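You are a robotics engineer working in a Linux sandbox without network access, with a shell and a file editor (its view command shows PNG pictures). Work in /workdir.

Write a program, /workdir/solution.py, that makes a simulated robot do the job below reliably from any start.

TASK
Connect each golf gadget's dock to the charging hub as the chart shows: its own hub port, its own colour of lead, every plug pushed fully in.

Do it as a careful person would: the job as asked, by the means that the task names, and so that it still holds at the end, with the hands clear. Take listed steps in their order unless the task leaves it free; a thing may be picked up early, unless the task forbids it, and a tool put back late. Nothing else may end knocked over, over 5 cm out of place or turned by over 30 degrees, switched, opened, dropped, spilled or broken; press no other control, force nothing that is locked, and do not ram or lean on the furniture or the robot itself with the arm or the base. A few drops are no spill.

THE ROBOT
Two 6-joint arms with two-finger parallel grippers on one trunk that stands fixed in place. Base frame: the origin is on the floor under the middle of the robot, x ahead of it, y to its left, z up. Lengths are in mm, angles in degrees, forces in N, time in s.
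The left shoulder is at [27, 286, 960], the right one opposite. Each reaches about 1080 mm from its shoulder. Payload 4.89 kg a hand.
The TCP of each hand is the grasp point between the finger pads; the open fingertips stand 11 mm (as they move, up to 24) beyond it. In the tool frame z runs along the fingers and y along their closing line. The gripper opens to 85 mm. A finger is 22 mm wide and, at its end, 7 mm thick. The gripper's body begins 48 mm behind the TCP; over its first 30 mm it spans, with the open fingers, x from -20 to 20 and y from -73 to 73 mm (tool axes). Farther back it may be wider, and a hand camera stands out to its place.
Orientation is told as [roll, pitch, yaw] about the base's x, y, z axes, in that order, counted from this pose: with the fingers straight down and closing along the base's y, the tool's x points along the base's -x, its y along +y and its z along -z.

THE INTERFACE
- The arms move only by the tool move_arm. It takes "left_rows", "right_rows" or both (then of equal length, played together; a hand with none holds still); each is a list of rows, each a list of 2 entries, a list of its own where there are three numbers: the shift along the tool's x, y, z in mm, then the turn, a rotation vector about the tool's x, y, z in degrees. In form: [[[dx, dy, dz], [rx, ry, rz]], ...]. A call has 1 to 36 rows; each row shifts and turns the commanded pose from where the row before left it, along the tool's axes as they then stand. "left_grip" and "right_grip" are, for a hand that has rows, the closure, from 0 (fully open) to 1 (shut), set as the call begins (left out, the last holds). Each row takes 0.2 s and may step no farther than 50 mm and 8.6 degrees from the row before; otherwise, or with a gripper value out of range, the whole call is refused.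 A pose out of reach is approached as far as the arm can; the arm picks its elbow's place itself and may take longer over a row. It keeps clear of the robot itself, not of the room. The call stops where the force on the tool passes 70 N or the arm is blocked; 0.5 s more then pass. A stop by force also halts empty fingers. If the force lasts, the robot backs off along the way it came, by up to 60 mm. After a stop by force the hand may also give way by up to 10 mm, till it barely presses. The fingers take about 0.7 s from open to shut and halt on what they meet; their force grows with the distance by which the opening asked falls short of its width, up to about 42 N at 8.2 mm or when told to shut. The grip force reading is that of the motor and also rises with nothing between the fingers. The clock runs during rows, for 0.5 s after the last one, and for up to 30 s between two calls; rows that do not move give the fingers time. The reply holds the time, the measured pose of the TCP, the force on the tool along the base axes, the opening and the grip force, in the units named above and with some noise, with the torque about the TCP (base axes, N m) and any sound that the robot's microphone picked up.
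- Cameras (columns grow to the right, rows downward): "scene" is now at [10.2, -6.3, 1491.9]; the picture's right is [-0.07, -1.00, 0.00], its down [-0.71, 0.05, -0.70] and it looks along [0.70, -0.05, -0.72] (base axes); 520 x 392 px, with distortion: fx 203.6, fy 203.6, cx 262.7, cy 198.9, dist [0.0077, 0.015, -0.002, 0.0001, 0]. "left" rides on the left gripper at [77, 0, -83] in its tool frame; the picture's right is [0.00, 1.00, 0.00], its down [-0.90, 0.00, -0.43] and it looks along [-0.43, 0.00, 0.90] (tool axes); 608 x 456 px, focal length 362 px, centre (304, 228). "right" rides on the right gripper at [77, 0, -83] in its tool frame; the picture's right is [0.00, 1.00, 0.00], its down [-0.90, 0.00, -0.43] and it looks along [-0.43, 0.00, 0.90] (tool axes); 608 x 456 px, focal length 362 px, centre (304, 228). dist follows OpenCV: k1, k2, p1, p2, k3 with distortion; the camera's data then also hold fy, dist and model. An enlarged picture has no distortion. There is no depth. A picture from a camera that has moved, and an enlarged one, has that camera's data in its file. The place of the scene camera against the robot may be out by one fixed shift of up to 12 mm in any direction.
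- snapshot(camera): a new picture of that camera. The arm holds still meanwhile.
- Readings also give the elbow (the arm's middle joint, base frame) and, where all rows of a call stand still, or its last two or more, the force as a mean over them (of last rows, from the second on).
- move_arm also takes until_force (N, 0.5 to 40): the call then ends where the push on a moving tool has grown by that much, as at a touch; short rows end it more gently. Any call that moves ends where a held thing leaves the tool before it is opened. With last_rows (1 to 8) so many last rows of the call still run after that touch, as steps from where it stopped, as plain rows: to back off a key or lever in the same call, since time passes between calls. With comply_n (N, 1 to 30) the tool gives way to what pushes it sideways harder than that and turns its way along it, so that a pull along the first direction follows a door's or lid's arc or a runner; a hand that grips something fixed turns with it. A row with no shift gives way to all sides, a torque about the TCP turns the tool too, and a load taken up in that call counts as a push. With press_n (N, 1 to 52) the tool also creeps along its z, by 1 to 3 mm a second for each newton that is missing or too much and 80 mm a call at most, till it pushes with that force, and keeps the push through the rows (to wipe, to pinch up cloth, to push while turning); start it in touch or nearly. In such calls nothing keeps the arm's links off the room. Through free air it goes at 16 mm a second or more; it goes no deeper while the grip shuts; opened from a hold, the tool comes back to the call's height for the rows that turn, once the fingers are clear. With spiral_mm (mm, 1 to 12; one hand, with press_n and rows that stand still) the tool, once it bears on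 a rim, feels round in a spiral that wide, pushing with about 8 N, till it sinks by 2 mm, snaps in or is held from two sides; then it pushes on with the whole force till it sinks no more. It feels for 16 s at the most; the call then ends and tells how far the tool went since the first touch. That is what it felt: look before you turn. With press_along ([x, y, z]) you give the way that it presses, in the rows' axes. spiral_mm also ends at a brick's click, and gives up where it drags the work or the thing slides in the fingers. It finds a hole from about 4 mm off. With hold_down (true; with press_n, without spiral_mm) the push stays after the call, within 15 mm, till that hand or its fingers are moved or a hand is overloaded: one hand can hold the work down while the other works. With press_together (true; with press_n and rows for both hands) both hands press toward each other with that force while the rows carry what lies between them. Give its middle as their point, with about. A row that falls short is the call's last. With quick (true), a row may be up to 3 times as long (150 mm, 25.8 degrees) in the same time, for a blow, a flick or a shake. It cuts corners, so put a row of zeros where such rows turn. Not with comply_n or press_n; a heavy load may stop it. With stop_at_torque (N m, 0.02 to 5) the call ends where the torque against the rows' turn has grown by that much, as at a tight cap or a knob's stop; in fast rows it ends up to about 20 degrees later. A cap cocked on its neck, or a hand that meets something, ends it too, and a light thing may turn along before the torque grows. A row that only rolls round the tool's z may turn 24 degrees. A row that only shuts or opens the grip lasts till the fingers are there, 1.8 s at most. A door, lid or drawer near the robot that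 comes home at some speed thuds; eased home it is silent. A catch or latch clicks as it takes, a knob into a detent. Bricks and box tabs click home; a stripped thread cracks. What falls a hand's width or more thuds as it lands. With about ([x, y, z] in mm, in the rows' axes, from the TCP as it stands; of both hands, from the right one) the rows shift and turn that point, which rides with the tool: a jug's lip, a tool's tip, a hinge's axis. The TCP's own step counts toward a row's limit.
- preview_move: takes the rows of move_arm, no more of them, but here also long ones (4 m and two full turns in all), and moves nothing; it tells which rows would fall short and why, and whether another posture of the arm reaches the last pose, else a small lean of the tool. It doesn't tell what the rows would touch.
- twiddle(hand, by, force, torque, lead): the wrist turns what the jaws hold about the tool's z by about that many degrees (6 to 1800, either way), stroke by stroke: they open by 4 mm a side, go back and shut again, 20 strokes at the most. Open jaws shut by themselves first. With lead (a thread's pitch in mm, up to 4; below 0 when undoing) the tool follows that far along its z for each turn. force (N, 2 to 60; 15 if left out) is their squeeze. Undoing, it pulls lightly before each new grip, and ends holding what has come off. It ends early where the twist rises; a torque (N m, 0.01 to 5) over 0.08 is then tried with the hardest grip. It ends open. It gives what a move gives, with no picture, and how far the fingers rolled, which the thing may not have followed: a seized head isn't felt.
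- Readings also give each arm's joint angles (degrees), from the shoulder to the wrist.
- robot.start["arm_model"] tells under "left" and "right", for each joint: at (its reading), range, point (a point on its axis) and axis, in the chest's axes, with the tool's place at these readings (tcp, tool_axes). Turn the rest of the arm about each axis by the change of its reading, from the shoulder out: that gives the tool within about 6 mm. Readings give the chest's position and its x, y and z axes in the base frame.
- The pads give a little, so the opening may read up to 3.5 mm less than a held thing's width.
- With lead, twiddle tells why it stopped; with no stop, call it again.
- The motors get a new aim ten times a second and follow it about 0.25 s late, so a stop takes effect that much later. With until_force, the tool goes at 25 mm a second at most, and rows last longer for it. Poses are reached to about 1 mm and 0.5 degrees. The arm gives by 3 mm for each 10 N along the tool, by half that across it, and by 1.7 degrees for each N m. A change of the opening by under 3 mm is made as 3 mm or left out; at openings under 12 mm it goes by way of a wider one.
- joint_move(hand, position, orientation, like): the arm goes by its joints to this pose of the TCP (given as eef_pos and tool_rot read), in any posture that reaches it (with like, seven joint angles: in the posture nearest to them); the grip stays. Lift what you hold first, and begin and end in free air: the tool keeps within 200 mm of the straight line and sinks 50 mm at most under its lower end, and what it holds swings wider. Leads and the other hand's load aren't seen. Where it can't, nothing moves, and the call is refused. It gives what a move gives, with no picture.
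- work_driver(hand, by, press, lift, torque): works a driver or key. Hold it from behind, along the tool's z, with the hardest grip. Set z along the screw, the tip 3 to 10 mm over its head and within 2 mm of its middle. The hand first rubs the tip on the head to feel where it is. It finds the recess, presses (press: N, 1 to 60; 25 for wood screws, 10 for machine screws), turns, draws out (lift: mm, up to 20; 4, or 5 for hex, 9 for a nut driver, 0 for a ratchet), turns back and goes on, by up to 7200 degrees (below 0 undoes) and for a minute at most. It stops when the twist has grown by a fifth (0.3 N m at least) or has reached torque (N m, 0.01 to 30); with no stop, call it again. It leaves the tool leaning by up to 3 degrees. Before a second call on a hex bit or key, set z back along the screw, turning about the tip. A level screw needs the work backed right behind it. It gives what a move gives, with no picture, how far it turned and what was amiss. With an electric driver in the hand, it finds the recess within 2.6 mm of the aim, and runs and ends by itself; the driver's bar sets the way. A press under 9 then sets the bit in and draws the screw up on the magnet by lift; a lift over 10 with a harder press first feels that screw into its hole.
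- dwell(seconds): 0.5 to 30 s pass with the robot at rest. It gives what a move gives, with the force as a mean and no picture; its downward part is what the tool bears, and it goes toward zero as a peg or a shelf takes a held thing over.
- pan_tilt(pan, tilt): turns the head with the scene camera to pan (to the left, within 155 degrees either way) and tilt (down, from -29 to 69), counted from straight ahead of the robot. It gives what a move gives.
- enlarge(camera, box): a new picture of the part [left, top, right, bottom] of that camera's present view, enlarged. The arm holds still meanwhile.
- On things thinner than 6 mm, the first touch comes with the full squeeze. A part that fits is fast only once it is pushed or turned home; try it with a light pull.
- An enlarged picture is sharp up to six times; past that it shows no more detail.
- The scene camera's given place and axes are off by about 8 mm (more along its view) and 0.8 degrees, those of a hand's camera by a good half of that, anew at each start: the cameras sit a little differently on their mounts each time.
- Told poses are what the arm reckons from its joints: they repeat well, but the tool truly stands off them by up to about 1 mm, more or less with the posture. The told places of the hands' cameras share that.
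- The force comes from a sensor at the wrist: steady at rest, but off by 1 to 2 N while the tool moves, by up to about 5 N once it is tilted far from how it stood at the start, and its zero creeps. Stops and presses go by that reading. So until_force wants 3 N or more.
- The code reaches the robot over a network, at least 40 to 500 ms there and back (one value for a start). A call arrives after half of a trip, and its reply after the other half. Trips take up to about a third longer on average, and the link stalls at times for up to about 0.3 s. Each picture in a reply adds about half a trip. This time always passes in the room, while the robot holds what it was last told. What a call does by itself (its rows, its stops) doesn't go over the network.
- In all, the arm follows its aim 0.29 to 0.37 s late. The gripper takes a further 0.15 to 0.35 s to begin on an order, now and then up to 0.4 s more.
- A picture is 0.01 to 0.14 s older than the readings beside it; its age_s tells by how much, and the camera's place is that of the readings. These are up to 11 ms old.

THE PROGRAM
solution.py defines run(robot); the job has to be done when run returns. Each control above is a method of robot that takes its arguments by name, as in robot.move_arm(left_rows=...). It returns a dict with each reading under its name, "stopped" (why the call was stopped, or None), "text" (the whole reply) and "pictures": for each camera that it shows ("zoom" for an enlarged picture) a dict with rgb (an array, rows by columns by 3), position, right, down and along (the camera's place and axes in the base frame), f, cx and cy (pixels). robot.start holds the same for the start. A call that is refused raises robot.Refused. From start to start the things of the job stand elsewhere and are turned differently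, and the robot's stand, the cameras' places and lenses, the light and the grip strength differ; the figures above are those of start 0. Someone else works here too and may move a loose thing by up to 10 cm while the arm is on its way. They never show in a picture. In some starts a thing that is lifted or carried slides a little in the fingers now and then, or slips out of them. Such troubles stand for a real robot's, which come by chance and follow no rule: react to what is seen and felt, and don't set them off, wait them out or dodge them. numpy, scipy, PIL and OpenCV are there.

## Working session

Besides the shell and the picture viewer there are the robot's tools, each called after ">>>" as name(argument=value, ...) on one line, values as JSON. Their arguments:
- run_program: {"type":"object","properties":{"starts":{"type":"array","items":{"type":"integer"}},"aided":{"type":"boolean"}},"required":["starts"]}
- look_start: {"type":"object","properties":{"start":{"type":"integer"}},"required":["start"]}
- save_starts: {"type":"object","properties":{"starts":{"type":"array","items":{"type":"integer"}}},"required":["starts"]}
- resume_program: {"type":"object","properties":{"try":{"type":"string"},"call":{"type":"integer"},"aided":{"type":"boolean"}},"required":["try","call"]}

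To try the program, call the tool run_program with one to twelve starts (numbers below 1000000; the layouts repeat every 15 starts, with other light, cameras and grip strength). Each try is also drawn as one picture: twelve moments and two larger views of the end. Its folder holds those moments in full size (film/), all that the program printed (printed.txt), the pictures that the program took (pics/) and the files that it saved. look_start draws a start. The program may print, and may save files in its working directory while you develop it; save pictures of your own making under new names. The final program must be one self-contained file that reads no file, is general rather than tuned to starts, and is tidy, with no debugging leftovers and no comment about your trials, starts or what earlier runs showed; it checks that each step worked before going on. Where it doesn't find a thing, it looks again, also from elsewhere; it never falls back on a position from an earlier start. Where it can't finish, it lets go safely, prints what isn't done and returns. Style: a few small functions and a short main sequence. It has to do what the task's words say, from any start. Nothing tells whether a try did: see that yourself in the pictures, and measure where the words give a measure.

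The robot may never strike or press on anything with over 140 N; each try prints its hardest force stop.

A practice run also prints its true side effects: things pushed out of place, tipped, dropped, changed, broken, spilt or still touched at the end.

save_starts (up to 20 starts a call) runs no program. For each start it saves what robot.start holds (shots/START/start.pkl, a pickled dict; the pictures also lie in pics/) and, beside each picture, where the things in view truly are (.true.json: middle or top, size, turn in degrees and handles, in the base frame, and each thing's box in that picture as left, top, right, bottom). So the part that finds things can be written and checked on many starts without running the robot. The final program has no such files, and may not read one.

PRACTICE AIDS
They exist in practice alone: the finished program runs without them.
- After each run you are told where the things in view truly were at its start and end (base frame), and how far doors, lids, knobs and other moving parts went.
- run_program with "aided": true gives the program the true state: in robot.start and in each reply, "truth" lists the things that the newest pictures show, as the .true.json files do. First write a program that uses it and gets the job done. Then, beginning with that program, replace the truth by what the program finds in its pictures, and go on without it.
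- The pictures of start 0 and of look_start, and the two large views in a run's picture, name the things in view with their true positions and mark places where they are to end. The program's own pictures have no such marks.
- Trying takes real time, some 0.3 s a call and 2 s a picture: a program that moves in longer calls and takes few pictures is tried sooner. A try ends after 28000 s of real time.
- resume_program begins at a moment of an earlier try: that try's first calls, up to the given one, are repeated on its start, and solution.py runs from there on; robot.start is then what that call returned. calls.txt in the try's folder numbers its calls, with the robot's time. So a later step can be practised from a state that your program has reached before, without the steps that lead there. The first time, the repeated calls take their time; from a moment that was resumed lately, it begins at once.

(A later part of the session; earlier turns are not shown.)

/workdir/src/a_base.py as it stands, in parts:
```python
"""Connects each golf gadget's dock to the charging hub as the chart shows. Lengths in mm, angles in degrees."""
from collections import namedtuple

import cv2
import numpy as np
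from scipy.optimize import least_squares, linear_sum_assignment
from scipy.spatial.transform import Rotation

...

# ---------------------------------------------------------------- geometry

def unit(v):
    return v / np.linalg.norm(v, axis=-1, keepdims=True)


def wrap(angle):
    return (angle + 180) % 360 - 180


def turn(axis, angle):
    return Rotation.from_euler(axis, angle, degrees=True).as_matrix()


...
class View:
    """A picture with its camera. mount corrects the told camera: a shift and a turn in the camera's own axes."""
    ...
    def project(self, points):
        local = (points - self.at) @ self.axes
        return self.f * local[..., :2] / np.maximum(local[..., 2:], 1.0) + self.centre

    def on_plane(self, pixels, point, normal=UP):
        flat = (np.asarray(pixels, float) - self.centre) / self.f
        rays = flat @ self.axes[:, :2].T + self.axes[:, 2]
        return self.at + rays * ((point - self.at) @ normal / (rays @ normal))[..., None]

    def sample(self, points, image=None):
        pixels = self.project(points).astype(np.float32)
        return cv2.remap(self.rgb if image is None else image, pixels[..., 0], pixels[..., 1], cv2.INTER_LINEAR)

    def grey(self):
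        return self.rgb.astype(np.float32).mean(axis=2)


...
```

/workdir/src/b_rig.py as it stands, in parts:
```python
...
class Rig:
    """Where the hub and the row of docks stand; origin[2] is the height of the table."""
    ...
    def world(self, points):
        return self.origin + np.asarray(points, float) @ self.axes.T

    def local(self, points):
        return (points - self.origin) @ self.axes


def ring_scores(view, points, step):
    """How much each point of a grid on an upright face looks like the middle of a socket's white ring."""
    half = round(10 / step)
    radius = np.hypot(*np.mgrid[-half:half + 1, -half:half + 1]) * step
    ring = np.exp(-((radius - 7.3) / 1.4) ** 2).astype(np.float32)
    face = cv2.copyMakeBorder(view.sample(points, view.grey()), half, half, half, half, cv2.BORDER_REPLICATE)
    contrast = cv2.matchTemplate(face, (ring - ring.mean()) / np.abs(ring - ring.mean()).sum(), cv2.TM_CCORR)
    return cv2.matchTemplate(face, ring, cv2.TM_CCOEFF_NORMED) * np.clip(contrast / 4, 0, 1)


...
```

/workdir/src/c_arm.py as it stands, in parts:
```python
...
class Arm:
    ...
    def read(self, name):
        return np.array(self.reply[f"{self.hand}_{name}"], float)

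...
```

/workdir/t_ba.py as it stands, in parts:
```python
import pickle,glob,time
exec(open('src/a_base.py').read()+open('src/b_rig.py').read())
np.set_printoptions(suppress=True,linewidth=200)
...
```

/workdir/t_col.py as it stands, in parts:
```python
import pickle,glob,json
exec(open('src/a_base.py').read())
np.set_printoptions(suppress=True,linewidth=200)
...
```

```bash
cd /workdir; python3 - <<'EOF'
s=open('src/a_base.py').read()
s=s.replace('''

# ---------------------------------------------------------------- geometry
''','''
# A lead: its colours as hue ranges, its length, and its plug's barrel, square body and boot.
HUES = {"red": (-22, 16), "yellow": (40, 75), "green": (105, 162), "blue": (200, 234), "purple": (246, 295)}
LEAD, BARREL, BODY, HALF, BOOT = 440.0, 9.5, 28.0, 6.5, 12.0


# ---------------------------------------------------------------- geometry
''',1)
s=s.replace('''    def grey(self):
        return self.rgb.astype(np.float32).mean(axis=2)
''','''    @cached_property
    def grey(self):
        return self.rgb.astype(np.float32).mean(axis=2)

    @cached_property
    def hsv(self):
        """Hue, saturation and value once the brightest parts, table and wall, are made white of value 1."""
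        rgb = cv2.GaussianBlur(self.rgb.astype(np.float32), (0, 0), 0.6)
        pale = rgb[::4, ::4].reshape(-1, 3)
        white = np.median(pale[pale.min(axis=1) >= np.percentile(pale.min(axis=1), 88)], axis=0)
        return cv2.cvtColor(rgb / np.maximum(white, 1), cv2.COLOR_RGB2HSV)

    def mask(self, colour):
        (low, high), (hue, saturation, value) = HUES[colour], cv2.split(self.hsv)
        return (((hue - low) % 360 < high - low) & (saturation > 0.3) & (saturation * value > 0.13)).astype(np.uint8)
''')
s=s.replace("from collections import namedtuple\n","from collections import namedtuple\nfrom functools import cached_property\nfrom itertools import permutations, product\n")
s=s.replace("from scipy.spatial.transform","from scipy.spatial import cKDTree\nfrom scipy.spatial.transform")
open('src/a_base.py','w').write(s)
s=open('src/b_rig.py').read().replace("view.grey()","view.grey")
open('src/b_rig.py','w').write(s)
EOF
cat > src/d_plug.py <<'EOF'
# ---------------------------------------------------------------- seeing plugs

def plug_shape(edge=2.5, wide=4.7, narrow=3.1):
    """Points whose hulls are the body, with its rounded edges, and the boot; the origin is at the barrel's root."""
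    octant = unit(np.array([v for v in product(range(3), repeat=3) if any(v)], float))
    corner = [BODY / 2 - edge, HALF - edge, HALF - edge] + edge * octant
    body = np.vstack([corner * signs for signs in product((-1, 1), repeat=3)]) - [BODY / 2, 0, 0]
    around = np.linspace(0, 2 * np.pi, 24, endpoint=False)
    boot = [(x, r * np.cos(a), r * np.sin(a)) for x, r in ((-BODY, wide), (-BODY - BOOT, narrow)) for a in around]
    return body, np.array(boot)


PLUG_SHAPE = plug_shape()


class Plug(namedtuple("Plug", "front yaw pitch roll", defaults=(0.0, 0.0))):
    """The middle of a plug body's front face and the way its barrel points; pitch is upward."""

    @property
    def axes(self):
        return Rotation.from_euler("ZYX", [self.yaw, -self.pitch, self.roll], degrees=True).as_matrix()

    def along(self, distance):
        return self.front + np.multiply.outer(distance, self.axes[:, 0])

    @property
    def middle(self):
        return self.along(-BODY / 2)


def outlines(view, plug):
    """The outlines of the body and of the boot in a picture, as convex polygons."""
    shapes = [view.project(plug.front + part @ plug.axes.T) for part in PLUG_SHAPE]
    return [s[cv2.convexHull(s.astype(np.float32), returnPoints=False).ravel()] for s in shapes]


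def outside(polygon, pixels):
    """How far the pixels lie outside a convex polygon."""
    sides = np.roll(polygon, -1, axis=0) - polygon
    normals = sides[:, ::-1] * [1, -1] / (np.linalg.norm(sides, axis=1, keepdims=True) + 1e-9)
    return (pixels @ normals.T - (normals * polygon).sum(axis=1)).max(axis=1)


def pixel_size(view, point):
    return (point - view.at) @ view.axes[:, 2] / view.f


def edge_pixels(mask):
    """The points halfway between a mask's pixels and their neighbours outside it."""
    across, down = np.argwhere(mask[:, 1:] != mask[:, :-1]), np.argwhere(mask[1:] != mask[:-1])
    return np.vstack([across[:, ::-1] + [0.5, 0], down[:, ::-1] + [0, 0.5]])


def fit_outline(view, edges, make, spread):
    """Fits make(x), a plug, to the edges; spread tells how far each x is expected to be from 0. Gives (x, support)."""
    x, size = np.zeros(len(spread)), pixel_size(view, make(np.zeros(len(spread))).middle)

    def distance(x, pixels):
        return np.minimum(*(outside(o, pixels) for o in outlines(view, make(x)))) * size

    def misfit(x, pixels, blur):
        weight = np.sqrt(40 / len(pixels))
        return np.r_[np.arctan(distance(x, pixels) / blur) * 2 * weight, np.arcsinh(x / spread)]

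    edges = edges[np.linalg.norm(edges - view.project(make(x).middle), axis=1) * size < 45]
    for gate, blur in ((7, 3.0), (3, 1.0), (1.5, max(0.35, size / 2))):
        cord = np.linalg.norm(edges - view.project(make(x).along(-BODY - BOOT - 6)), axis=1) * size < 7
        near = edges[(np.abs(distance(x, edges)) < gate) & ~cord]
        if len(near) < 12:
            return x, 0.0
        x = least_squares(misfit, x, args=(near[::len(near) // 300 + 1], blur), x_scale=spread, max_nfev=15).x
    return x, support(view, edges, make(x))


def support(view, edges, plug):
    """The share of the plug's outline along which the picture has an edge."""
    size, shapes, rim = pixel_size(view, plug.middle), outlines(view, plug), []
    for own, other in (shapes, shapes[::-1]):
        closed = np.vstack([own, own[:1]])
        run = np.r_[0, np.cumsum(np.linalg.norm(np.diff(closed, axis=0), axis=1))]
        points = np.column_stack([np.interp(np.arange(0, run[-1], 0.7 / size), run, c) for c in closed.T])
        rim.append(points[outside(other, points) > 0])
    return float(np.mean(cKDTree(edges).query(np.vstack(rim))[0] < 1 + 0.5 / size))


def lying_guess(view, mask, middle):
    """The level plug about this middle that best covers the mask."""
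    marks = np.array([(x, y, 0) for x in (-11, -5, 5, 11) for y in (-4, 4)] + [(x, 0, 0) for x in (-17, -21, -25, -29)]
                     + [(x, y, 0) for x in (-8, 0, 8) for y in (-13, 13)] + [(x, y, 0) for x in (21, 26) for y in (-3, 3)])
    worth = np.r_[np.ones(12), -0.7 * np.ones(10)]
    yaws = np.arange(0, 360, 10)
    covered = view.sample(np.array([middle + marks @ turn("z", yaw).T for yaw in yaws]), mask.astype(np.float32))
    yaw = yaws[(covered @ worth).argmax()]
    return Plug(middle + turn("z", yaw)[:, 0] * BODY / 2, float(yaw))


def refit(view, edges, plug, spread=(8, 8, 1, 20, 3, 3)):
    """The plug that fits the picture best near a guess, and its support."""
    def make(x):
        return Plug(plug.front + x[:3], plug.yaw + x[3], plug.pitch + x[4], plug.roll + x[5])

    x, share = fit_outline(view, edges, make, np.array(spread, float))
    return make(x), share


def find_plugs(view, colour, rig):
    """The plugs of one colour that a picture shows lying on the table or on the hub."""
    mask = view.mask(colour)
    depth = cv2.distanceTransform(mask, cv2.DIST_L2, cv2.DIST_MASK_PRECISE)
    pixels = np.argwhere(depth > 2)[:, ::-1]
    places = rig.resting_places(view, pixels)
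    thick = depth[pixels[:, 1], pixels[:, 0]] * pixel_size(view, places) > 4.3
    cores = np.zeros_like(mask)
    cores[pixels[thick, 1], pixels[thick, 0]] = 1
    _, _, stats, centres = cv2.connectedComponentsWithStats(cores)
    edges, found = edge_pixels(mask), []
    for area, middle in zip(stats[1:, cv2.CC_STAT_AREA], rig.resting_places(view, centres[1:])):
        if 6 < area * pixel_size(view, middle) ** 2 < 700 and rig.on_table(middle):
            guess = lying_guess(view, mask, middle)
            back = Plug(guess.along(-BODY), guess.yaw + 180)
            plug, share = max((refit(view, edges, g) for g in (guess, back)), key=lambda fit: fit[1])
            if share > 0.5 and all(np.linalg.norm(plug.middle - p.middle) > 10 for p, _ in found):
                found.append((plug, share))
    return found


EOF
python3 - <<'EOF'
s=open('/workdir/src/b_rig.py').read()
s=s.replace('''        return (points - self.origin) @ self.axes
''','''        return (points - self.origin) @ self.axes

    def on_table(self, point):
        x, y, _ = self.local(point)
        return TABLE_FRONT - 15 < x < 450 and abs(y) < 680

    def resting_places(self, view, pixels):
        """Where a plug's middle is if it shows at these pixels and lies on the hub or else on the table."""
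        high, low = (view.on_plane(pixels, self.world([0, 0, z + HALF])) for z in (HUB[1][2], 0))
        flat = self.local(high)[:, :2]
        return np.where(((flat > HUB[0][:2]) & (flat < HUB[1][:2])).all(axis=1, keepdims=True), high, low)
''')
open('/workdir/src/b_rig.py','w').write(s)
s=open('/workdir/src/a_base.py').read()
s=s.replace('''
# A lead:''','''TABLE_FRONT = -150.0
HUB = np.array([[0, -114, 0], [57, 114, 50]], float)
BLOCKS = np.array([HUB, [[18, -136, 0], [40, 136, 7]], [[80, -224, 0], [168, 224, 52]],
                   [[84, -221, 50], [165, 221, 121]], [[90, -212, 120], [160, 215, 212]]], float)

# A lead:''',1)
open('/workdir/src/a_base.py','w').write(s)
EOF
cat > t_plug.py <<'EOF'
import pickle,glob,json,time
exec(''.join(open(f'src/{n}.py').read() for n in['a_base','b_rig','d_plug']))
np.set_printoptions(suppress=True,linewidth=200)
for i in range(15):
    L=pickle.load(open(glob.glob(f'runs/00[56]_start{i}/log.pkl')[0],'rb'))
    T={}
    for c in ['scene','left','right']:
        for t in json.load(open(f'shots/{i}/pics/000_{c}.true.json'))['things']:
            if 'plug' in t['name']: T[tuple(t['centre'])]=t
    rig=Rig({1:[790,-55,740],13:[740,-55,740]}.get(i,[740,45,740]),0); t0=time.time(); out=[];hit=set()
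    for p in L[3:5]:
        v=View(p)
        for c in HUES:
            for pl,sh in find_plugs(v,c,rig):
                m=pl.along(-15.5); best=min((t for t in T.values() if t['name']==c+' plug'),key=lambda t:np.linalg.norm(m-t['centre']),default=None)
                if best is None or np.linalg.norm(m-best['centre'])>25: out.append(f'??{c}{m.round()}{sh:.2f}'); continue
                hit.add(tuple(best['centre'])); out.append(f"{c[0]}{np.linalg.norm(m-best['centre']):.0f}/{wrap(pl.yaw-best['yaw']+90):.0f}/{sh:.2f}")
    print(i,' '.join(out),'MISS',[(t['name'],t['centre']) for k,t in T.items() if k not in hit],round(time.time()-t0,1))
EOF
python3 t_plug.py
```

```text
0 r5/1/0.97 r5/0/0.98 b4/-0/0.99 b5/2/0.97 ??yellow[ 787. -446.  752.]0.95 y4/3/0.99 g6/-1/0.98 g6/-3/0.98 p6/4/0.98 p5/6/0.98 MISS [] 2.4
1 r4/0/0.95 r5/2/0.95 b2/-1/0.98 b3/1/0.99 y6/3/0.98 y5/1/0.99 g5/-1/0.99 g6/-4/0.97 p6/1/0.99 p7/4/0.98 MISS [] 2.1
2 r6/2/0.99 r7/-1/1.00 b6/1/0.97 b6/3/0.99 y4/1/0.94 y4/0/0.99 g2/0/0.99 g8/-1/0.99 p2/-1/0.99 p2/-1/0.99 MISS [] 2.2
3 r9/2/0.95 r8/-1/0.97 b2/-1/0.99 b3/-1/0.99 y7/1/0.92 y9/1/0.99 g11/2/0.97 g9/1/0.99 p8/2/1.00 p9/2/1.00 MISS [] 1.9
4 r3/1/0.98 r4/3/0.97 ??blue[798. 428. 744.]0.97 ??blue[818. 385. 743.]0.98 y9/5/0.97 y8/3/0.98 g12/0/0.99 g6/2/0.97 p7/2/0.98 ??purple[ 875. -237.  709.]0.96 MISS [('purple plug', [858.0, -249.0, 746.0])] 2.4
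5 r8/0/0.98 r10/1/0.99 b8/-4/0.97 b9/-1/0.98 ??blue[1025. -109.  741.]0.55 y6/1/0.97 y4/1/0.97 g4/5/0.98 g3/-0/0.99 p5/5/0.98 p5/8/0.97 MISS [] 2.6
6 r4/1/0.99 r3/2/0.99 b5/3/0.97 b5/1/0.97 y8/2/0.97 y7/-0/0.90 g9/-0/0.99 g10/-0/0.99 p12/7/0.98 p11/1/0.99 MISS [] 2.1
7 r2/-0/0.89 r5/4/0.98 b3/-0/0.98 b5/-0/0.97 y12/2/0.98 y13/4/0.99 g9/1/0.99 g9/1/0.99 p11/3/0.90 p10/4/0.93 MISS [] 2.1
8 r7/3/0.97 r8/1/0.99 b9/-3/0.97 b9/-1/0.98 y8/2/0.91 y6/4/0.99 g4/0/0.99 g2/0/0.99 p11/-1/0.94 p11/-5/0.92 MISS [] 2.3
9 r2/2/0.95 r3/2/0.98 b5/-3/0.98 b5/-4/0.99 y6/4/0.98 y9/13/0.97 g5/0/0.99 g7/1/0.97 p5/-1/0.98 p5/-1/0.98 MISS [] 2.4
10 r7/1/0.98 r8/1/0.97 b6/1/0.97 b6/-0/0.98 y6/-3/0.99 y10/-9/0.97 g14/0/0.95 g12/0/0.96 p6/3/0.94 p7/3/0.95 MISS [] 2.1
11 r4/-2/0.99 r4/1/0.98 b4/0/0.98 b5/3/0.95 y5/-1/0.92 y3/-2/0.95 g1/0/0.99 g1/0/0.99 p3/3/0.97 p3/2/0.94 MISS [] 2.2
12 r7/1/0.98 r8/8/0.98 b8/0/0.99 b8/-1/0.98 y6/-1/0.97 y5/1/0.98 g1/-0/1.00 g5/5/0.99 p4/6/0.91 p4/4/0.97 MISS [] 1.9
13 r6/3/0.96 r7/-0/0.94 b8/-0/0.99 b7/1/0.97 y10/5/0.92 y11/2/0.91 g8/1/0.99 g10/1/0.98 p15/1/0.98 p16/-2/0.97 MISS [] 2.1
14 r5/0/0.99 r4/1/0.98 b5/1/0.97 b6/3/0.99 y7/2/0.97 y5/-0/0.93 ??yellow[ 837. -147.  747.]0.61 g24/0/0.99 g2/1/0.99 p8/13/0.95 p4/6/0.58 MISS [] 2.9
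```

```bash
cd /workdir && ls && cat src/a_base.py src/b_rig.py
```

```text
base.py
dbg.py
e1.py
e2.py
e3.py
e4.py
e5.py
mont.py
pics
runs
shots
solution.py
src
start0
t_ba.py
t_col.py
t_plug.py
t_rig.py
t_rig2.py
tri0.py
v
"""Connects each golf gadget's dock to the charging hub as the chart shows. Lengths in mm, angles in degrees."""
from collections import namedtuple
from functools import cached_property
from itertools import permutations, product

import cv2
import numpy as np
from scipy.optimize import least_squares, linear_sum_assignment
from scipy.spatial import cKDTree
from scipy.spatial.transform import Rotation

UP = np.array([0.0, 0.0, 1.0])
SIDE = {"left": 1, "right": -1}
FINGERS_DOWN = np.diag([-1.0, 1.0, -1.0])

# The hand: its camera and the point between the fingertips that takes a plug's axis, in tool axes.
CAMERA = np.array([77.0, 0.0, -83.0])
CAMERA_AXIS = np.array([-0.431, 0.0, 0.902])
FINGERTIP = 24.0

# The rig in its own frame: the origin is on the table under the hub's middle port, x points into the sockets.
SOCKETS = np.array([[0, y, 20] for y in (84, 42, 0, -42, -84)]
                   + [[84, y, 75] for y in (169.3, 72.2, -13.6, -98.8, -181.1)], float)
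TABLE_FRONT = -150.0
HUB = np.array([[0, -114, 0], [57, 114, 50]], float)
BLOCKS = np.array([HUB, [[18, -136, 0], [40, 136, 7]], [[80, -224, 0], [168, 224, 52]],
                   [[84, -221, 50], [165, 221, 121]], [[90, -212, 120], [160, 215, 212]]], float)

# A lead: its colours as hue ranges, its length, and its plug's barrel, square body and boot.
HUES = {"red": (-22, 16), "yellow": (40, 75), "green": (105, 162), "blue": (200, 234), "purple": (246, 295)}
LEAD, BARREL, BODY, HALF, BOOT = 440.0, 9.5, 28.0, 6.5, 12.0


# ---------------------------------------------------------------- geometry

def unit(v):
    return v / np.linalg.norm(v, axis=-1, keepdims=True)


def wrap(angle):
    return (angle + 180) % 360 - 180


def turn(axis, angle):
    return Rotation.from_euler(axis, angle, degrees=True).as_matrix()


def heading(v):
    return np.degrees(np.arctan2(v[1], v[0]))


class Pose(namedtuple("Pose", "at yaw lean roll", defaults=(0.0, 0.0))):
    """A pose of the TCP. With lean the hand tips back toward its camera; yaw counts whole turns of the wrist."""

    @property
    def axes(self):
        return Rotation.from_euler("ZXY", [self.yaw, self.roll, -self.lean], degrees=True).as_matrix() @ FINGERS_DOWN

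    def moved(self, by):
        return self._replace(at=self.at + by)

    def toward(self, other, share):
        return Pose(*(a + (b - a) * share for a, b in zip(self, other)))


def aim(target, distance, yaw, lean):
    """The pose from which the hand's camera has the target in the middle of its picture."""
    pose = Pose(np.zeros(3), yaw, lean)
    return pose.moved(target - pose.axes @ (CAMERA + distance * CAMERA_AXIS))


class View:
    """A picture with its camera. mount corrects the told camera: a shift and a turn in the camera's own axes."""

    def __init__(self, picture, mount=np.zeros(6)):
        self.picture, self.rgb, self.f = picture, picture["rgb"], picture["f"]
        told = np.column_stack([unit(np.asarray(picture[k], float)) for k in ("right", "down", "along")])
        self.at = picture["position"] + told @ mount[:3]
        self.axes = told @ Rotation.from_rotvec(mount[3:], degrees=True).as_matrix()
        self.centre = np.array([picture["cx"], picture["cy"]]) - 0.5

    def project(self, points):
        local = (points - self.at) @ self.axes
        return self.f * local[..., :2] / np.maximum(local[..., 2:], 1.0) + self.centre

    def on_plane(self, pixels, point, normal=UP):
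        flat = (np.asarray(pixels, float) - self.centre) / self.f
        rays = flat @ self.axes[:, :2].T + self.axes[:, 2]
        return self.at + rays * ((point - self.at) @ normal / (rays @ normal))[..., None]

    def sample(self, points, image=None):
        pixels = self.project(points).astype(np.float32)
        return cv2.remap(self.rgb if image is None else image, pixels[..., 0], pixels[..., 1], cv2.INTER_LINEAR)

    @cached_property
    def grey(self):
        return self.rgb.astype(np.float32).mean(axis=2)

    @cached_property
    def hsv(self):
        """Hue, saturation and value once the brightest parts, table and wall, are made white of value 1."""
        rgb = cv2.GaussianBlur(self.rgb.astype(np.float32), (0, 0), 0.6)
        pale = rgb[::4, ::4].reshape(-1, 3)
        white = np.median(pale[pale.min(axis=1) >= np.percentile(pale.min(axis=1), 88)], axis=0)
        return cv2.cvtColor(rgb / np.maximum(white, 1), cv2.COLOR_RGB2HSV)

    def mask(self, colour):
        (low, high), (hue, saturation, value) = HUES[colour], cv2.split(self.hsv)
        return (((hue - low) % 360 < high - low) & (saturation > 0.3) & (saturation * value > 0.13)).astype(np.uint8)


def grid(centre, right, down, half_width, half_height, step):
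    """Points of a plane, laid out as the pixels of a picture of it."""
    u, v = (np.arange(-round(half / step), round(half / step) + 1) * step for half in (half_width, half_height))
    return centre + u[None, :, None] * right + v[:, None, None] * down


# ---------------------------------------------------------------- the hub and the docks

class Rig:
    """Where the hub and the row of docks stand; origin[2] is the height of the table."""

    def __init__(self, origin, yaw, offsets=0.0):
        self.origin, self.yaw, self.axes = np.asarray(origin, float), yaw, turn("z", yaw)
        self.inward, self.left = self.axes[:, 0], self.axes[:, 1]
        self.sockets = self.world(SOCKETS + offsets)

    def world(self, points):
        return self.origin + np.asarray(points, float) @ self.axes.T

    def local(self, points):
        return (points - self.origin) @ self.axes

    def on_table(self, point):
        x, y, _ = self.local(point)
        return TABLE_FRONT - 15 < x < 450 and abs(y) < 680

    def resting_places(self, view, pixels):
        """Where a plug's middle is if it shows at these pixels and lies on the hub or else on the table."""
        high, low = (view.on_plane(pixels, self.world([0, 0, z + HALF])) for z in (HUB[1][2], 0))
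        flat = self.local(high)[:, :2]
        return np.where(((flat > HUB[0][:2]) & (flat < HUB[1][:2])).all(axis=1, keepdims=True), high, low)


def ring_scores(view, points, step):
    """How much each point of a grid on an upright face looks like the middle of a socket's white ring."""
    half = round(10 / step)
    radius = np.hypot(*np.mgrid[-half:half + 1, -half:half + 1]) * step
    ring = np.exp(-((radius - 7.3) / 1.4) ** 2).astype(np.float32)
    face = cv2.copyMakeBorder(view.sample(points, view.grey), half, half, half, half, cv2.BORDER_REPLICATE)
    contrast = cv2.matchTemplate(face, (ring - ring.mean()) / np.abs(ring - ring.mean()).sum(), cv2.TM_CCORR)
    return cv2.matchTemplate(face, ring, cv2.TM_CCOEFF_NORMED) * np.clip(contrast / 4, 0, 1)


def spot_rig(view, around):
    """The rig whose sockets best explain the rings in a distant picture, or None."""
    points = grid(around, np.array([0, -1.0, 0]), -UP, 450, 350, 1.0)
    score = np.max([ring_scores(view, points, step) for step in (0.77, 0.88, 1.0, 1.14, 1.3)], axis=0)
    peaks = np.argwhere((score == cv2.dilate(score, np.ones((9, 9)))) & (score > 0.4))
    peaks = peaks[np.argsort(-score[tuple(peaks.T)])[:40]]
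    rings = view.project(points[tuple(peaks.T)])
    rays = view.on_plane(rings, view.at - UP) - view.at
    best, most = None, 5.5
    for first, last in ((0, 4), (5, 9), (6, 8)):
        span = SOCKETS[first] - SOCKETS[last]
        for a, b in np.argwhere(rays[:, None, 1] - rays[None, :, 1] > 0.05):
            yaw = heading(rays[a] - rays[b]) - 90
            if abs(yaw) < 25:
                socket = view.at + rays[a] * np.linalg.norm(span) / np.linalg.norm(rays[a] - rays[b])
                rig = Rig(socket - turn("z", yaw) @ SOCKETS[first], yaw)
                miss = np.linalg.norm(view.project(rig.sockets)[:, None] - rings, axis=2).min(axis=1)
                count = np.exp(-(miss * np.linalg.norm(socket - view.at) / view.f / 5) ** 2).sum()
                if count > most:
                    best, most = rig, count
    return best


def find_rings(view, rig, reach):
    """{socket: pixel} for the rings of a close picture, each row of them sought within reach of its place."""
    step, found = 0.4, {}
    for row in (range(5), range(5, 10)):
        patches = [grid(rig.sockets[i], -rig.left, -UP, reach + 10, reach + 10, step) for i in row]
        scores = [ring_scores(view, patch, step) for patch in patches]
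        total = sum(cv2.dilate(np.maximum(s, 0) ** 2, np.ones((9, 9))) for s in scores)
        shift = np.unravel_index(cv2.GaussianBlur(total, (0, 0), 2).argmax(), total.shape)
        near = np.hypot(*(np.indices(total.shape) - np.reshape(shift, (2, 1, 1)))) * step < 4
        for i, patch, score in zip(row, patches, scores):
            top = (score * near).max()
            weight = np.maximum(score * near - 0.85 * top, 0)
            if top > 0.7:
                found[i] = view.project(np.tensordot(weight, patch, 2) / weight.sum())
    return found


def adjust(rig, sightings):
    """The rig and the camera's mount that best fit one hand's sightings, a list of (picture, rings)."""
    def misfit(x):
        sockets = Rig(x[:3], x[3], x[10:].reshape(10, 3)).sockets
        parts = [View(picture, x[4:10]).project(sockets[list(rings)]) - list(rings.values()) for picture, rings in sightings]
        return np.concatenate([x[4:10] / [5, 5, 10, 0.6, 0.6, 0.6], x[10:] / 0.4] + [p.ravel() for p in parts])

    x = least_squares(misfit, np.r_[rig.origin, rig.yaw, np.zeros(36)], loss="soft_l1", f_scale=2.0).x
    return Rig(x[:3], x[3], x[10:].reshape(10, 3)), x[4:10]
```

```bash
cd /workdir && cat src/c_arm.py src/d_plug.py e5.py dbg.py; cat t_plug.py; nproc; free -g
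```

```text
# ---------------------------------------------------------------- the arms

def wrist(hand, pose):
    """(how far the arm is stretched, the angle of its last joint, its first wrist joint's place) at this pose."""
    axes, base = pose.axes, np.array([60.0, 420.0 * SIDE[hand], 960.0])
    centre = pose.at - 242 * axes[:, 2] - base
    pan = heading(centre) + SIDE[hand] * np.degrees(np.arcsin(min(134 / np.hypot(*centre[:2]), 1)))
    normal = turn("z", pan)[:, 1]
    link = unit(np.cross(axes[:, 2], normal))
    joint = centre - 100 * link
    spin = np.degrees(np.arctan2(np.cross(link, axes[:, 0]) @ axes[:, 2], -link @ axes[:, 0]))
    spin = pose.yaw - pan + wrap(spin - pose.yaw + pan)
    return np.linalg.norm(joint - normal * (joint @ normal)), spin, base + joint


def reachable(hand, pose):
    stretch, spin, _ = wrist(hand, pose)
    return 250 < stretch < 795 and abs(spin) < 172


def hand_balls(opening):
    """Balls (x, y, z, radius) in tool axes that together cover the hand."""
    pad = opening / 2
    half = [(x, pad + 4, z, 4) for x in (-7, 7) for z in (20, 11, 2)]
    half += [(0, pad + 7, -10, 12), (0, pad + 10, -24, 14), (0, pad / 2 + 30, -44, 15), (0, pad / 4 + 46, -64, 14),
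             (0, 22, -66, 21)]
    middle = [(0, 0, z, 38) for z in (-112, -145, -180)] + [(0, 0, -242, 64)]
    middle += [(-40, 0, -94, 19), (-40, 0, -112, 19), (84, 0, -99, 22), (55, 0, -112, 12)]
    return np.array(half + [(x, -y, z, r) for x, y, z, r in half] + middle, float)


class Arm:
    def __init__(self, robot, hand):
        self.robot, self.hand, self.reply, self.mount = robot, hand, robot.start, np.zeros(6)

    def read(self, name):
        return np.array(self.reply[f"{self.hand}_{name}"], float)

    @property
    def pose(self):
        tool = Rotation.from_euler("xyz", self.read("tool_rot"), degrees=True)
        yaw, roll, pitch = tool.as_euler("ZXY", degrees=True)
        joints = self.read("joint angles")
        wound = SIDE[self.hand] * (joints[6] - joints[0])
        return Pose(self.read("eef_pos"), wound + wrap(yaw - wound), -pitch, roll)

    def call(self, rows, opening=None, **options):
        if opening is not None:
            options[f"{self.hand}_grip"] = float(np.clip(1 - opening / 85, 0, 1))
        self.reply = self.robot.move_arm(**{f"{self.hand}_rows": rows}, **options)
        return not self.reply["stopped"]

    def move(self, *poses, step=40.0, **options):
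        """Goes through the poses in straight lines; False if the move was stopped."""
        rows, last = [], self.pose
        for goal in poses:
            start = last
            count = int(max(np.linalg.norm(goal.at - start.at) / step, np.linalg.norm(np.subtract(goal[1:], start[1:])) / 7)) + 1
            for k in range(1, count + 1):
                pose = start.toward(goal, k / count)
                spin = Rotation.from_matrix(last.axes.T @ pose.axes).as_rotvec(degrees=True)
                rows.append([((pose.at - last.at) @ last.axes).tolist(), spin.tolist()])
                last = pose
        return all(self.call(rows[k:k + 36], **options) for k in range(0, len(rows), 36))

    def settle(self, pose, step=10.0):
        """Goes to a pose close by and takes out what the arm is left off by."""
        for _ in range(3):
            if not self.move(pose, step=step):
                return False
            if np.linalg.norm(self.pose.at - pose.at) < 0.4:
                break
        return True

    def grip(self, opening):
        self.call([[[0, 0, 0], [0, 0, 0]]] * 3, opening)
        return float(self.read("opening"))

    def look(self):
        return View(self.robot.snapshot(camera=self.hand)["pictures"][self.hand], self.mount)

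    def park(self):
        here = self.pose
        high = here._replace(at=np.r_[here.at[:2], max(here.at[2], 1020)])
        self.move(high, Pose(np.array([480.0, 600.0 * SIDE[self.hand], 1080.0]), 0.0))


def enlarged(robot, scene, target, width):
    """The scene camera's enlarged view of a piece of the room this wide."""
    half = scene.f * width / 2 / ((target - scene.at) @ scene.axes[:, 2]) * np.array([1, 0.75])
    size = np.array(scene.rgb.shape[1::-1])
    middle = np.clip(scene.project(target), half, size - half)
    box = np.clip(np.r_[middle - half, middle + half].round(), 0, np.r_[size, size])
    return View(robot.enlarge(camera="scene", box=[int(v) for v in box])["pictures"]["zoom"])


# ---------------------------------------------------------------- seeing plugs

def plug_shape(edge=2.5, wide=4.7, narrow=3.1):
    """Points whose hulls are the body, with its rounded edges, and the boot; the origin is at the barrel's root."""
    octant = unit(np.array([v for v in product(range(3), repeat=3) if any(v)], float))
    corner = [BODY / 2 - edge, HALF - edge, HALF - edge] + edge * octant
    body = np.vstack([corner * signs for signs in product((-1, 1), repeat=3)]) - [BODY / 2, 0, 0]
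    around = np.linspace(0, 2 * np.pi, 24, endpoint=False)
    boot = [(x, r * np.cos(a), r * np.sin(a)) for x, r in ((-BODY, wide), (-BODY - BOOT, narrow)) for a in around]
    return body, np.array(boot)


PLUG_SHAPE = plug_shape()


class Plug(namedtuple("Plug", "front yaw pitch roll", defaults=(0.0, 0.0))):
    """The middle of a plug body's front face and the way its barrel points; pitch is upward."""

    @property
    def axes(self):
        return Rotation.from_euler("ZYX", [self.yaw, -self.pitch, self.roll], degrees=True).as_matrix()

    def along(self, distance):
        return self.front + np.multiply.outer(distance, self.axes[:, 0])

    @property
    def middle(self):
        return self.along(-BODY / 2)


def outlines(view, plug):
    """The outlines of the body and of the boot in a picture, as convex polygons."""
    shapes = [view.project(plug.front + part @ plug.axes.T) for part in PLUG_SHAPE]
    return [s[cv2.convexHull(s.astype(np.float32), returnPoints=False).ravel()] for s in shapes]


def outside(polygon, pixels):
    """How far the pixels lie outside a convex polygon."""
    sides = np.roll(polygon, -1, axis=0) - polygon
    normals = sides[:, ::-1] * [1, -1] / (np.linalg.norm(sides, axis=1, keepdims=True) + 1e-9)
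    return (pixels @ normals.T - (normals * polygon).sum(axis=1)).max(axis=1)


def pixel_size(view, point):
    return (point - view.at) @ view.axes[:, 2] / view.f


def edge_pixels(mask):
    """The points halfway between a mask's pixels and their neighbours outside it."""
    across, down = np.argwhere(mask[:, 1:] != mask[:, :-1]), np.argwhere(mask[1:] != mask[:-1])
    return np.vstack([across[:, ::-1] + [0.5, 0], down[:, ::-1] + [0, 0.5]])


def fit_outline(view, edges, make, spread):
    """Fits make(x), a plug, to the edges; spread tells how far each x is expected to be from 0. Gives (x, support)."""
    x, size = np.zeros(len(spread)), pixel_size(view, make(np.zeros(len(spread))).middle)

    def distance(x, pixels):
        return np.minimum(*(outside(o, pixels) for o in outlines(view, make(x)))) * size

    def misfit(x, pixels, blur):
        weight = np.sqrt(40 / len(pixels))
        return np.r_[np.arctan(distance(x, pixels) / blur) * 2 * weight, np.arcsinh(x / spread)]

    edges = edges[np.linalg.norm(edges - view.project(make(x).middle), axis=1) * size < 45]
    for gate, blur in ((7, 3.0), (3, 1.0), (1.5, max(0.35, size / 2))):
        cord = np.linalg.norm(edges - view.project(make(x).along(-BODY - BOOT - 6)), axis=1) * size < 7
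        near = edges[(np.abs(distance(x, edges)) < gate) & ~cord]
        if len(near) < 12:
            return x, 0.0
        x = least_squares(misfit, x, args=(near[::len(near) // 300 + 1], blur), x_scale=spread, max_nfev=15).x
    return x, support(view, edges, make(x))


def support(view, edges, plug):
    """The share of the plug's outline along which the picture has an edge."""
    size, shapes, rim = pixel_size(view, plug.middle), outlines(view, plug), []
    for own, other in (shapes, shapes[::-1]):
        closed = np.vstack([own, own[:1]])
        run = np.r_[0, np.cumsum(np.linalg.norm(np.diff(closed, axis=0), axis=1))]
        points = np.column_stack([np.interp(np.arange(0, run[-1], 0.7 / size), run, c) for c in closed.T])
        rim.append(points[outside(other, points) > 0])
    return float(np.mean(cKDTree(edges).query(np.vstack(rim))[0] < 1 + 0.5 / size))


def lying_guess(view, mask, middle):
    """The level plug about this middle that best covers the mask."""
    marks = np.array([(x, y, 0) for x in (-11, -5, 5, 11) for y in (-4, 4)] + [(x, 0, 0) for x in (-17, -21, -25, -29)]
                     + [(x, y, 0) for x in (-8, 0, 8) for y in (-13, 13)] + [(x, y, 0) for x in (21, 26) for y in (-3, 3)])
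    worth = np.r_[np.ones(12), -0.7 * np.ones(10)]
    yaws = np.arange(0, 360, 10)
    covered = view.sample(np.array([middle + marks @ turn("z", yaw).T for yaw in yaws]), mask.astype(np.float32))
    yaw = yaws[(covered @ worth).argmax()]
    return Plug(middle + turn("z", yaw)[:, 0] * BODY / 2, float(yaw))


def refit(view, edges, plug, spread=(8, 8, 1, 20, 3, 3)):
    """The plug that fits the picture best near a guess, and its support."""
    def make(x):
        return Plug(plug.front + x[:3], plug.yaw + x[3], plug.pitch + x[4], plug.roll + x[5])

    x, share = fit_outline(view, edges, make, np.array(spread, float))
    return make(x), share


def find_plugs(view, colour, rig):
    """The plugs of one colour that a picture shows lying on the table or on the hub."""
    mask = view.mask(colour)
    depth = cv2.distanceTransform(mask, cv2.DIST_L2, cv2.DIST_MASK_PRECISE)
    pixels = np.argwhere(depth > 2)[:, ::-1]
    places = rig.resting_places(view, pixels)
    thick = depth[pixels[:, 1], pixels[:, 0]] * pixel_size(view, places) > 4.3
    cores = np.zeros_like(mask)
    cores[pixels[thick, 1], pixels[thick, 0]] = 1
    _, _, stats, centres = cv2.connectedComponentsWithStats(cores)
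    edges, found = edge_pixels(mask), []
    for area, middle in zip(stats[1:, cv2.CC_STAT_AREA], rig.resting_places(view, centres[1:])):
        if 6 < area * pixel_size(view, middle) ** 2 < 700 and rig.on_table(middle):
            guess = lying_guess(view, mask, middle)
            back = Plug(guess.along(-BODY), guess.yaw + 180)
            plug, share = max((refit(view, edges, g) for g in (guess, back)), key=lambda fit: fit[1])
            if share > 0.5 and all(np.linalg.norm(plug.middle - p.middle) > 10 for p, _ in found):
                found.append((plug, share))
    return found


def survey(robot, arms):
    for a in arms.values(): a.park()
    scene = View(robot.snapshot(camera="scene")["pictures"]["scene"])
    rig = spot_rig(enlarged(robot, scene, np.array([800., 0, 800]), 800), np.array([800., 0, 800]))
    for arm in arms.values():
        s = SIDE[arm.hand]; sightings = []
        for k, (dist, yaw, lean, y) in enumerate([(300, 0, 22, 0), (240, -35*s, 30, 40*s), (240, 35*s, 30, -20*s), (230, 0, 0, 0), (210, 0, 42, 50*s),(200, 0, 20, -50*s)]):
            arm.move(aim(rig.world([20, y, 25]), dist, rig.yaw + yaw, lean))
            view = arm.look()
            if k == 0: rig = spot_rig(view, rig.world([40, 0, 50]))
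            sightings.append((view.picture, find_rings(view, rig, 12)))
            rig, arm.mount = adjust(rig, sightings)
        arm.rig = rig
        dbg(rig.origin, rig.yaw, arm.mount)
        arm.park()
def truth_plugs(robot, colour):
    out = []
    for t in (robot.truth["things"] if isinstance(robot.truth, dict) else robot.truth):
        if t["name"] == colour + " plug":
            dbg(t["name"], t["centre"], t["yaw"], t["tilt"]); out.append(t)
    return out
def film(robot, at=(750, 0, 780), w=900):
    scene = View(robot.snapshot(camera="scene")["pictures"]["scene"]) if "scene" not in robot.__dict__ else robot.scene
    robot.scene = scene
    enlarged(robot, scene, np.array(at, float), w)
def held(lean):
    c, s = np.cos(np.radians(lean)), np.sin(np.radians(lean))
    return 11 * c + 24 * s + 2.5, 24 * c + 11 * s + 1.5 - 6.5
def pose_for(front, yaw, lean):
    ahead, up = held(lean)
    return Pose(front - ahead * turn("z", yaw)[:, 0] + up * UP, yaw, lean)
def pick(arm, c, h, lean):
    front = np.array([c[0], c[1], arm.rig.origin[2] + 6.5]) + 15.5 * turn("z", h)[:, 0]
    g = min((pose_for(front, h + k, lean) for k in (-360, 0, 360)), key=lambda p: abs(wrist(arm.hand, p)[1]))
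    dbg("grasp", g, wrist(arm.hand, g)[:2])
    p = arm.pose
    arm.move(p._replace(at=np.r_[p.at[:2], max(900, p.at[2])]), g.moved(140 * UP), g.moved(30 * UP), opening=30); arm.look()
    arm.settle(g); arm.grip(0); arm.look()
    arm.move(g.moved(70 * UP), step=20); arm.look()
    return g
def run(robot):
    arms = {h: Arm(robot, h) for h in SIDE}
    survey(robot, arms)
    arm = arms["left"]; rig = arm.rig
    pick(arm, (643, 281), 162, 10)
    pre = pose_for(rig.sockets[2] - 15 * rig.inward, rig.yaw, 10)
    arm.move(pre.moved(70 * UP - 30 * rig.inward), step=20); arm.look(); film(robot)
    arm.move(pre.moved(-15 * rig.inward), step=20); arm.settle(pre); arm.look(); truth_plugs(robot, "red")
    for k in range(30):
        R = arm.pose.axes
        ok = arm.call([[(rig.inward @ R).tolist(), [0, 0, 0]]] + [[[0, 0, 0], [0, 0, 0]]] * 2)
        if not ok or np.linalg.norm(arm.read("wrist_force")) > 45: break
    dbg(arm.reply["text"])
    arm.look(); truth_plugs(robot, "red")
    arm.grip(28); arm.look(); truth_plugs(robot, "red")
    arm.move(arm.pose.moved(60 * UP - 10 * rig.inward)); arm.look(); truth_plugs(robot, "red")
    arm.park(); film(robot); truth_plugs(robot, "red")


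# ---- development wrapper
import pickle as _pk, time as _time
_LOG = open("debug.txt", "w")
def dbg(*a):
    print(*[np.round(x, 1).tolist() if isinstance(x, (np.ndarray, float, np.floating)) else x for x in a], file=_LOG, flush=True)
class _Proxy:
    def __init__(s, r): s._r = r; s.start = r.start; s.Refused = r.Refused; s.n = 0; s.truth = r.start.get("truth")
    def __getattr__(s, name):
        f = getattr(s._r, name)
        def g(**k):
            out = f(**k); s.n += 1
            if out.get("truth") is not None and out.get("pictures"): s.truth = out["truth"]
            if name == "move_arm":
                h = "left" if "left_rows" in k else "right"
                extra = [l for l in out["text"].split("\n") if not l.startswith(("left_", "right_", "chest", "head", "time_s", "left joints", "right joints"))]
                dbg(f"  #{s.n} t={out['time_s']:.0f}", h[0], len(k[h + '_rows']), {a: (np.round(b, 2).tolist()) for a, b in k.items() if not a.endswith("rows")} or "", out[h + "_eef_pos"], out[h + "_tool_rot"], "F", out[h + "_wrist_force"], "w", out[h + "_opening"], out["stopped"] or "", extra or "")
            else:
                dbg(f"  #{s.n}", name, k)
            return out
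        return g
_run = run
def run(robot):
    _run(_Proxy(robot))
import pickle,glob,json,time
exec(''.join(open(f'src/{n}.py').read() for n in['a_base','b_rig','d_plug']))
np.set_printoptions(suppress=True,linewidth=200)
for i in range(15):
    L=pickle.load(open(glob.glob(f'runs/00[56]_start{i}/log.pkl')[0],'rb'))
    T={}
    for c in ['scene','left','right']:
        for t in json.load(open(f'shots/{i}/pics/000_{c}.true.json'))['things']:
            if 'plug' in t['name']: T[tuple(t['centre'])]=t
    rig=Rig({1:[790,-55,740],13:[740,-55,740]}.get(i,[740,45,740]),0); t0=time.time(); out=[];hit=set()
    for p in L[3:5]:
        v=View(p)
        for c in HUES:
            for pl,sh in find_plugs(v,c,rig):
                m=pl.along(-15.5); best=min((t for t in T.values() if t['name']==c+' plug'),key=lambda t:np.linalg.norm(m-t['centre']),default=None)
                if best is None or np.linalg.norm(m-best['centre'])>25: out.append(f'??{c}{m.round()}{sh:.2f}'); continue
                hit.add(tuple(best['centre'])); out.append(f"{c[0]}{np.linalg.norm(m-best['centre']):.0f}/{wrap(pl.yaw-best['yaw']+90):.0f}/{sh:.2f}")
    print(i,' '.join(out),'MISS',[(t['name'],t['centre']) for k,t in T.items() if k not in hit],round(time.time()-t0,1))
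2
               total        used        free      shared  buff/cache   available
Mem:               3           0           3           0           0           3
Swap:              0           0           0
```

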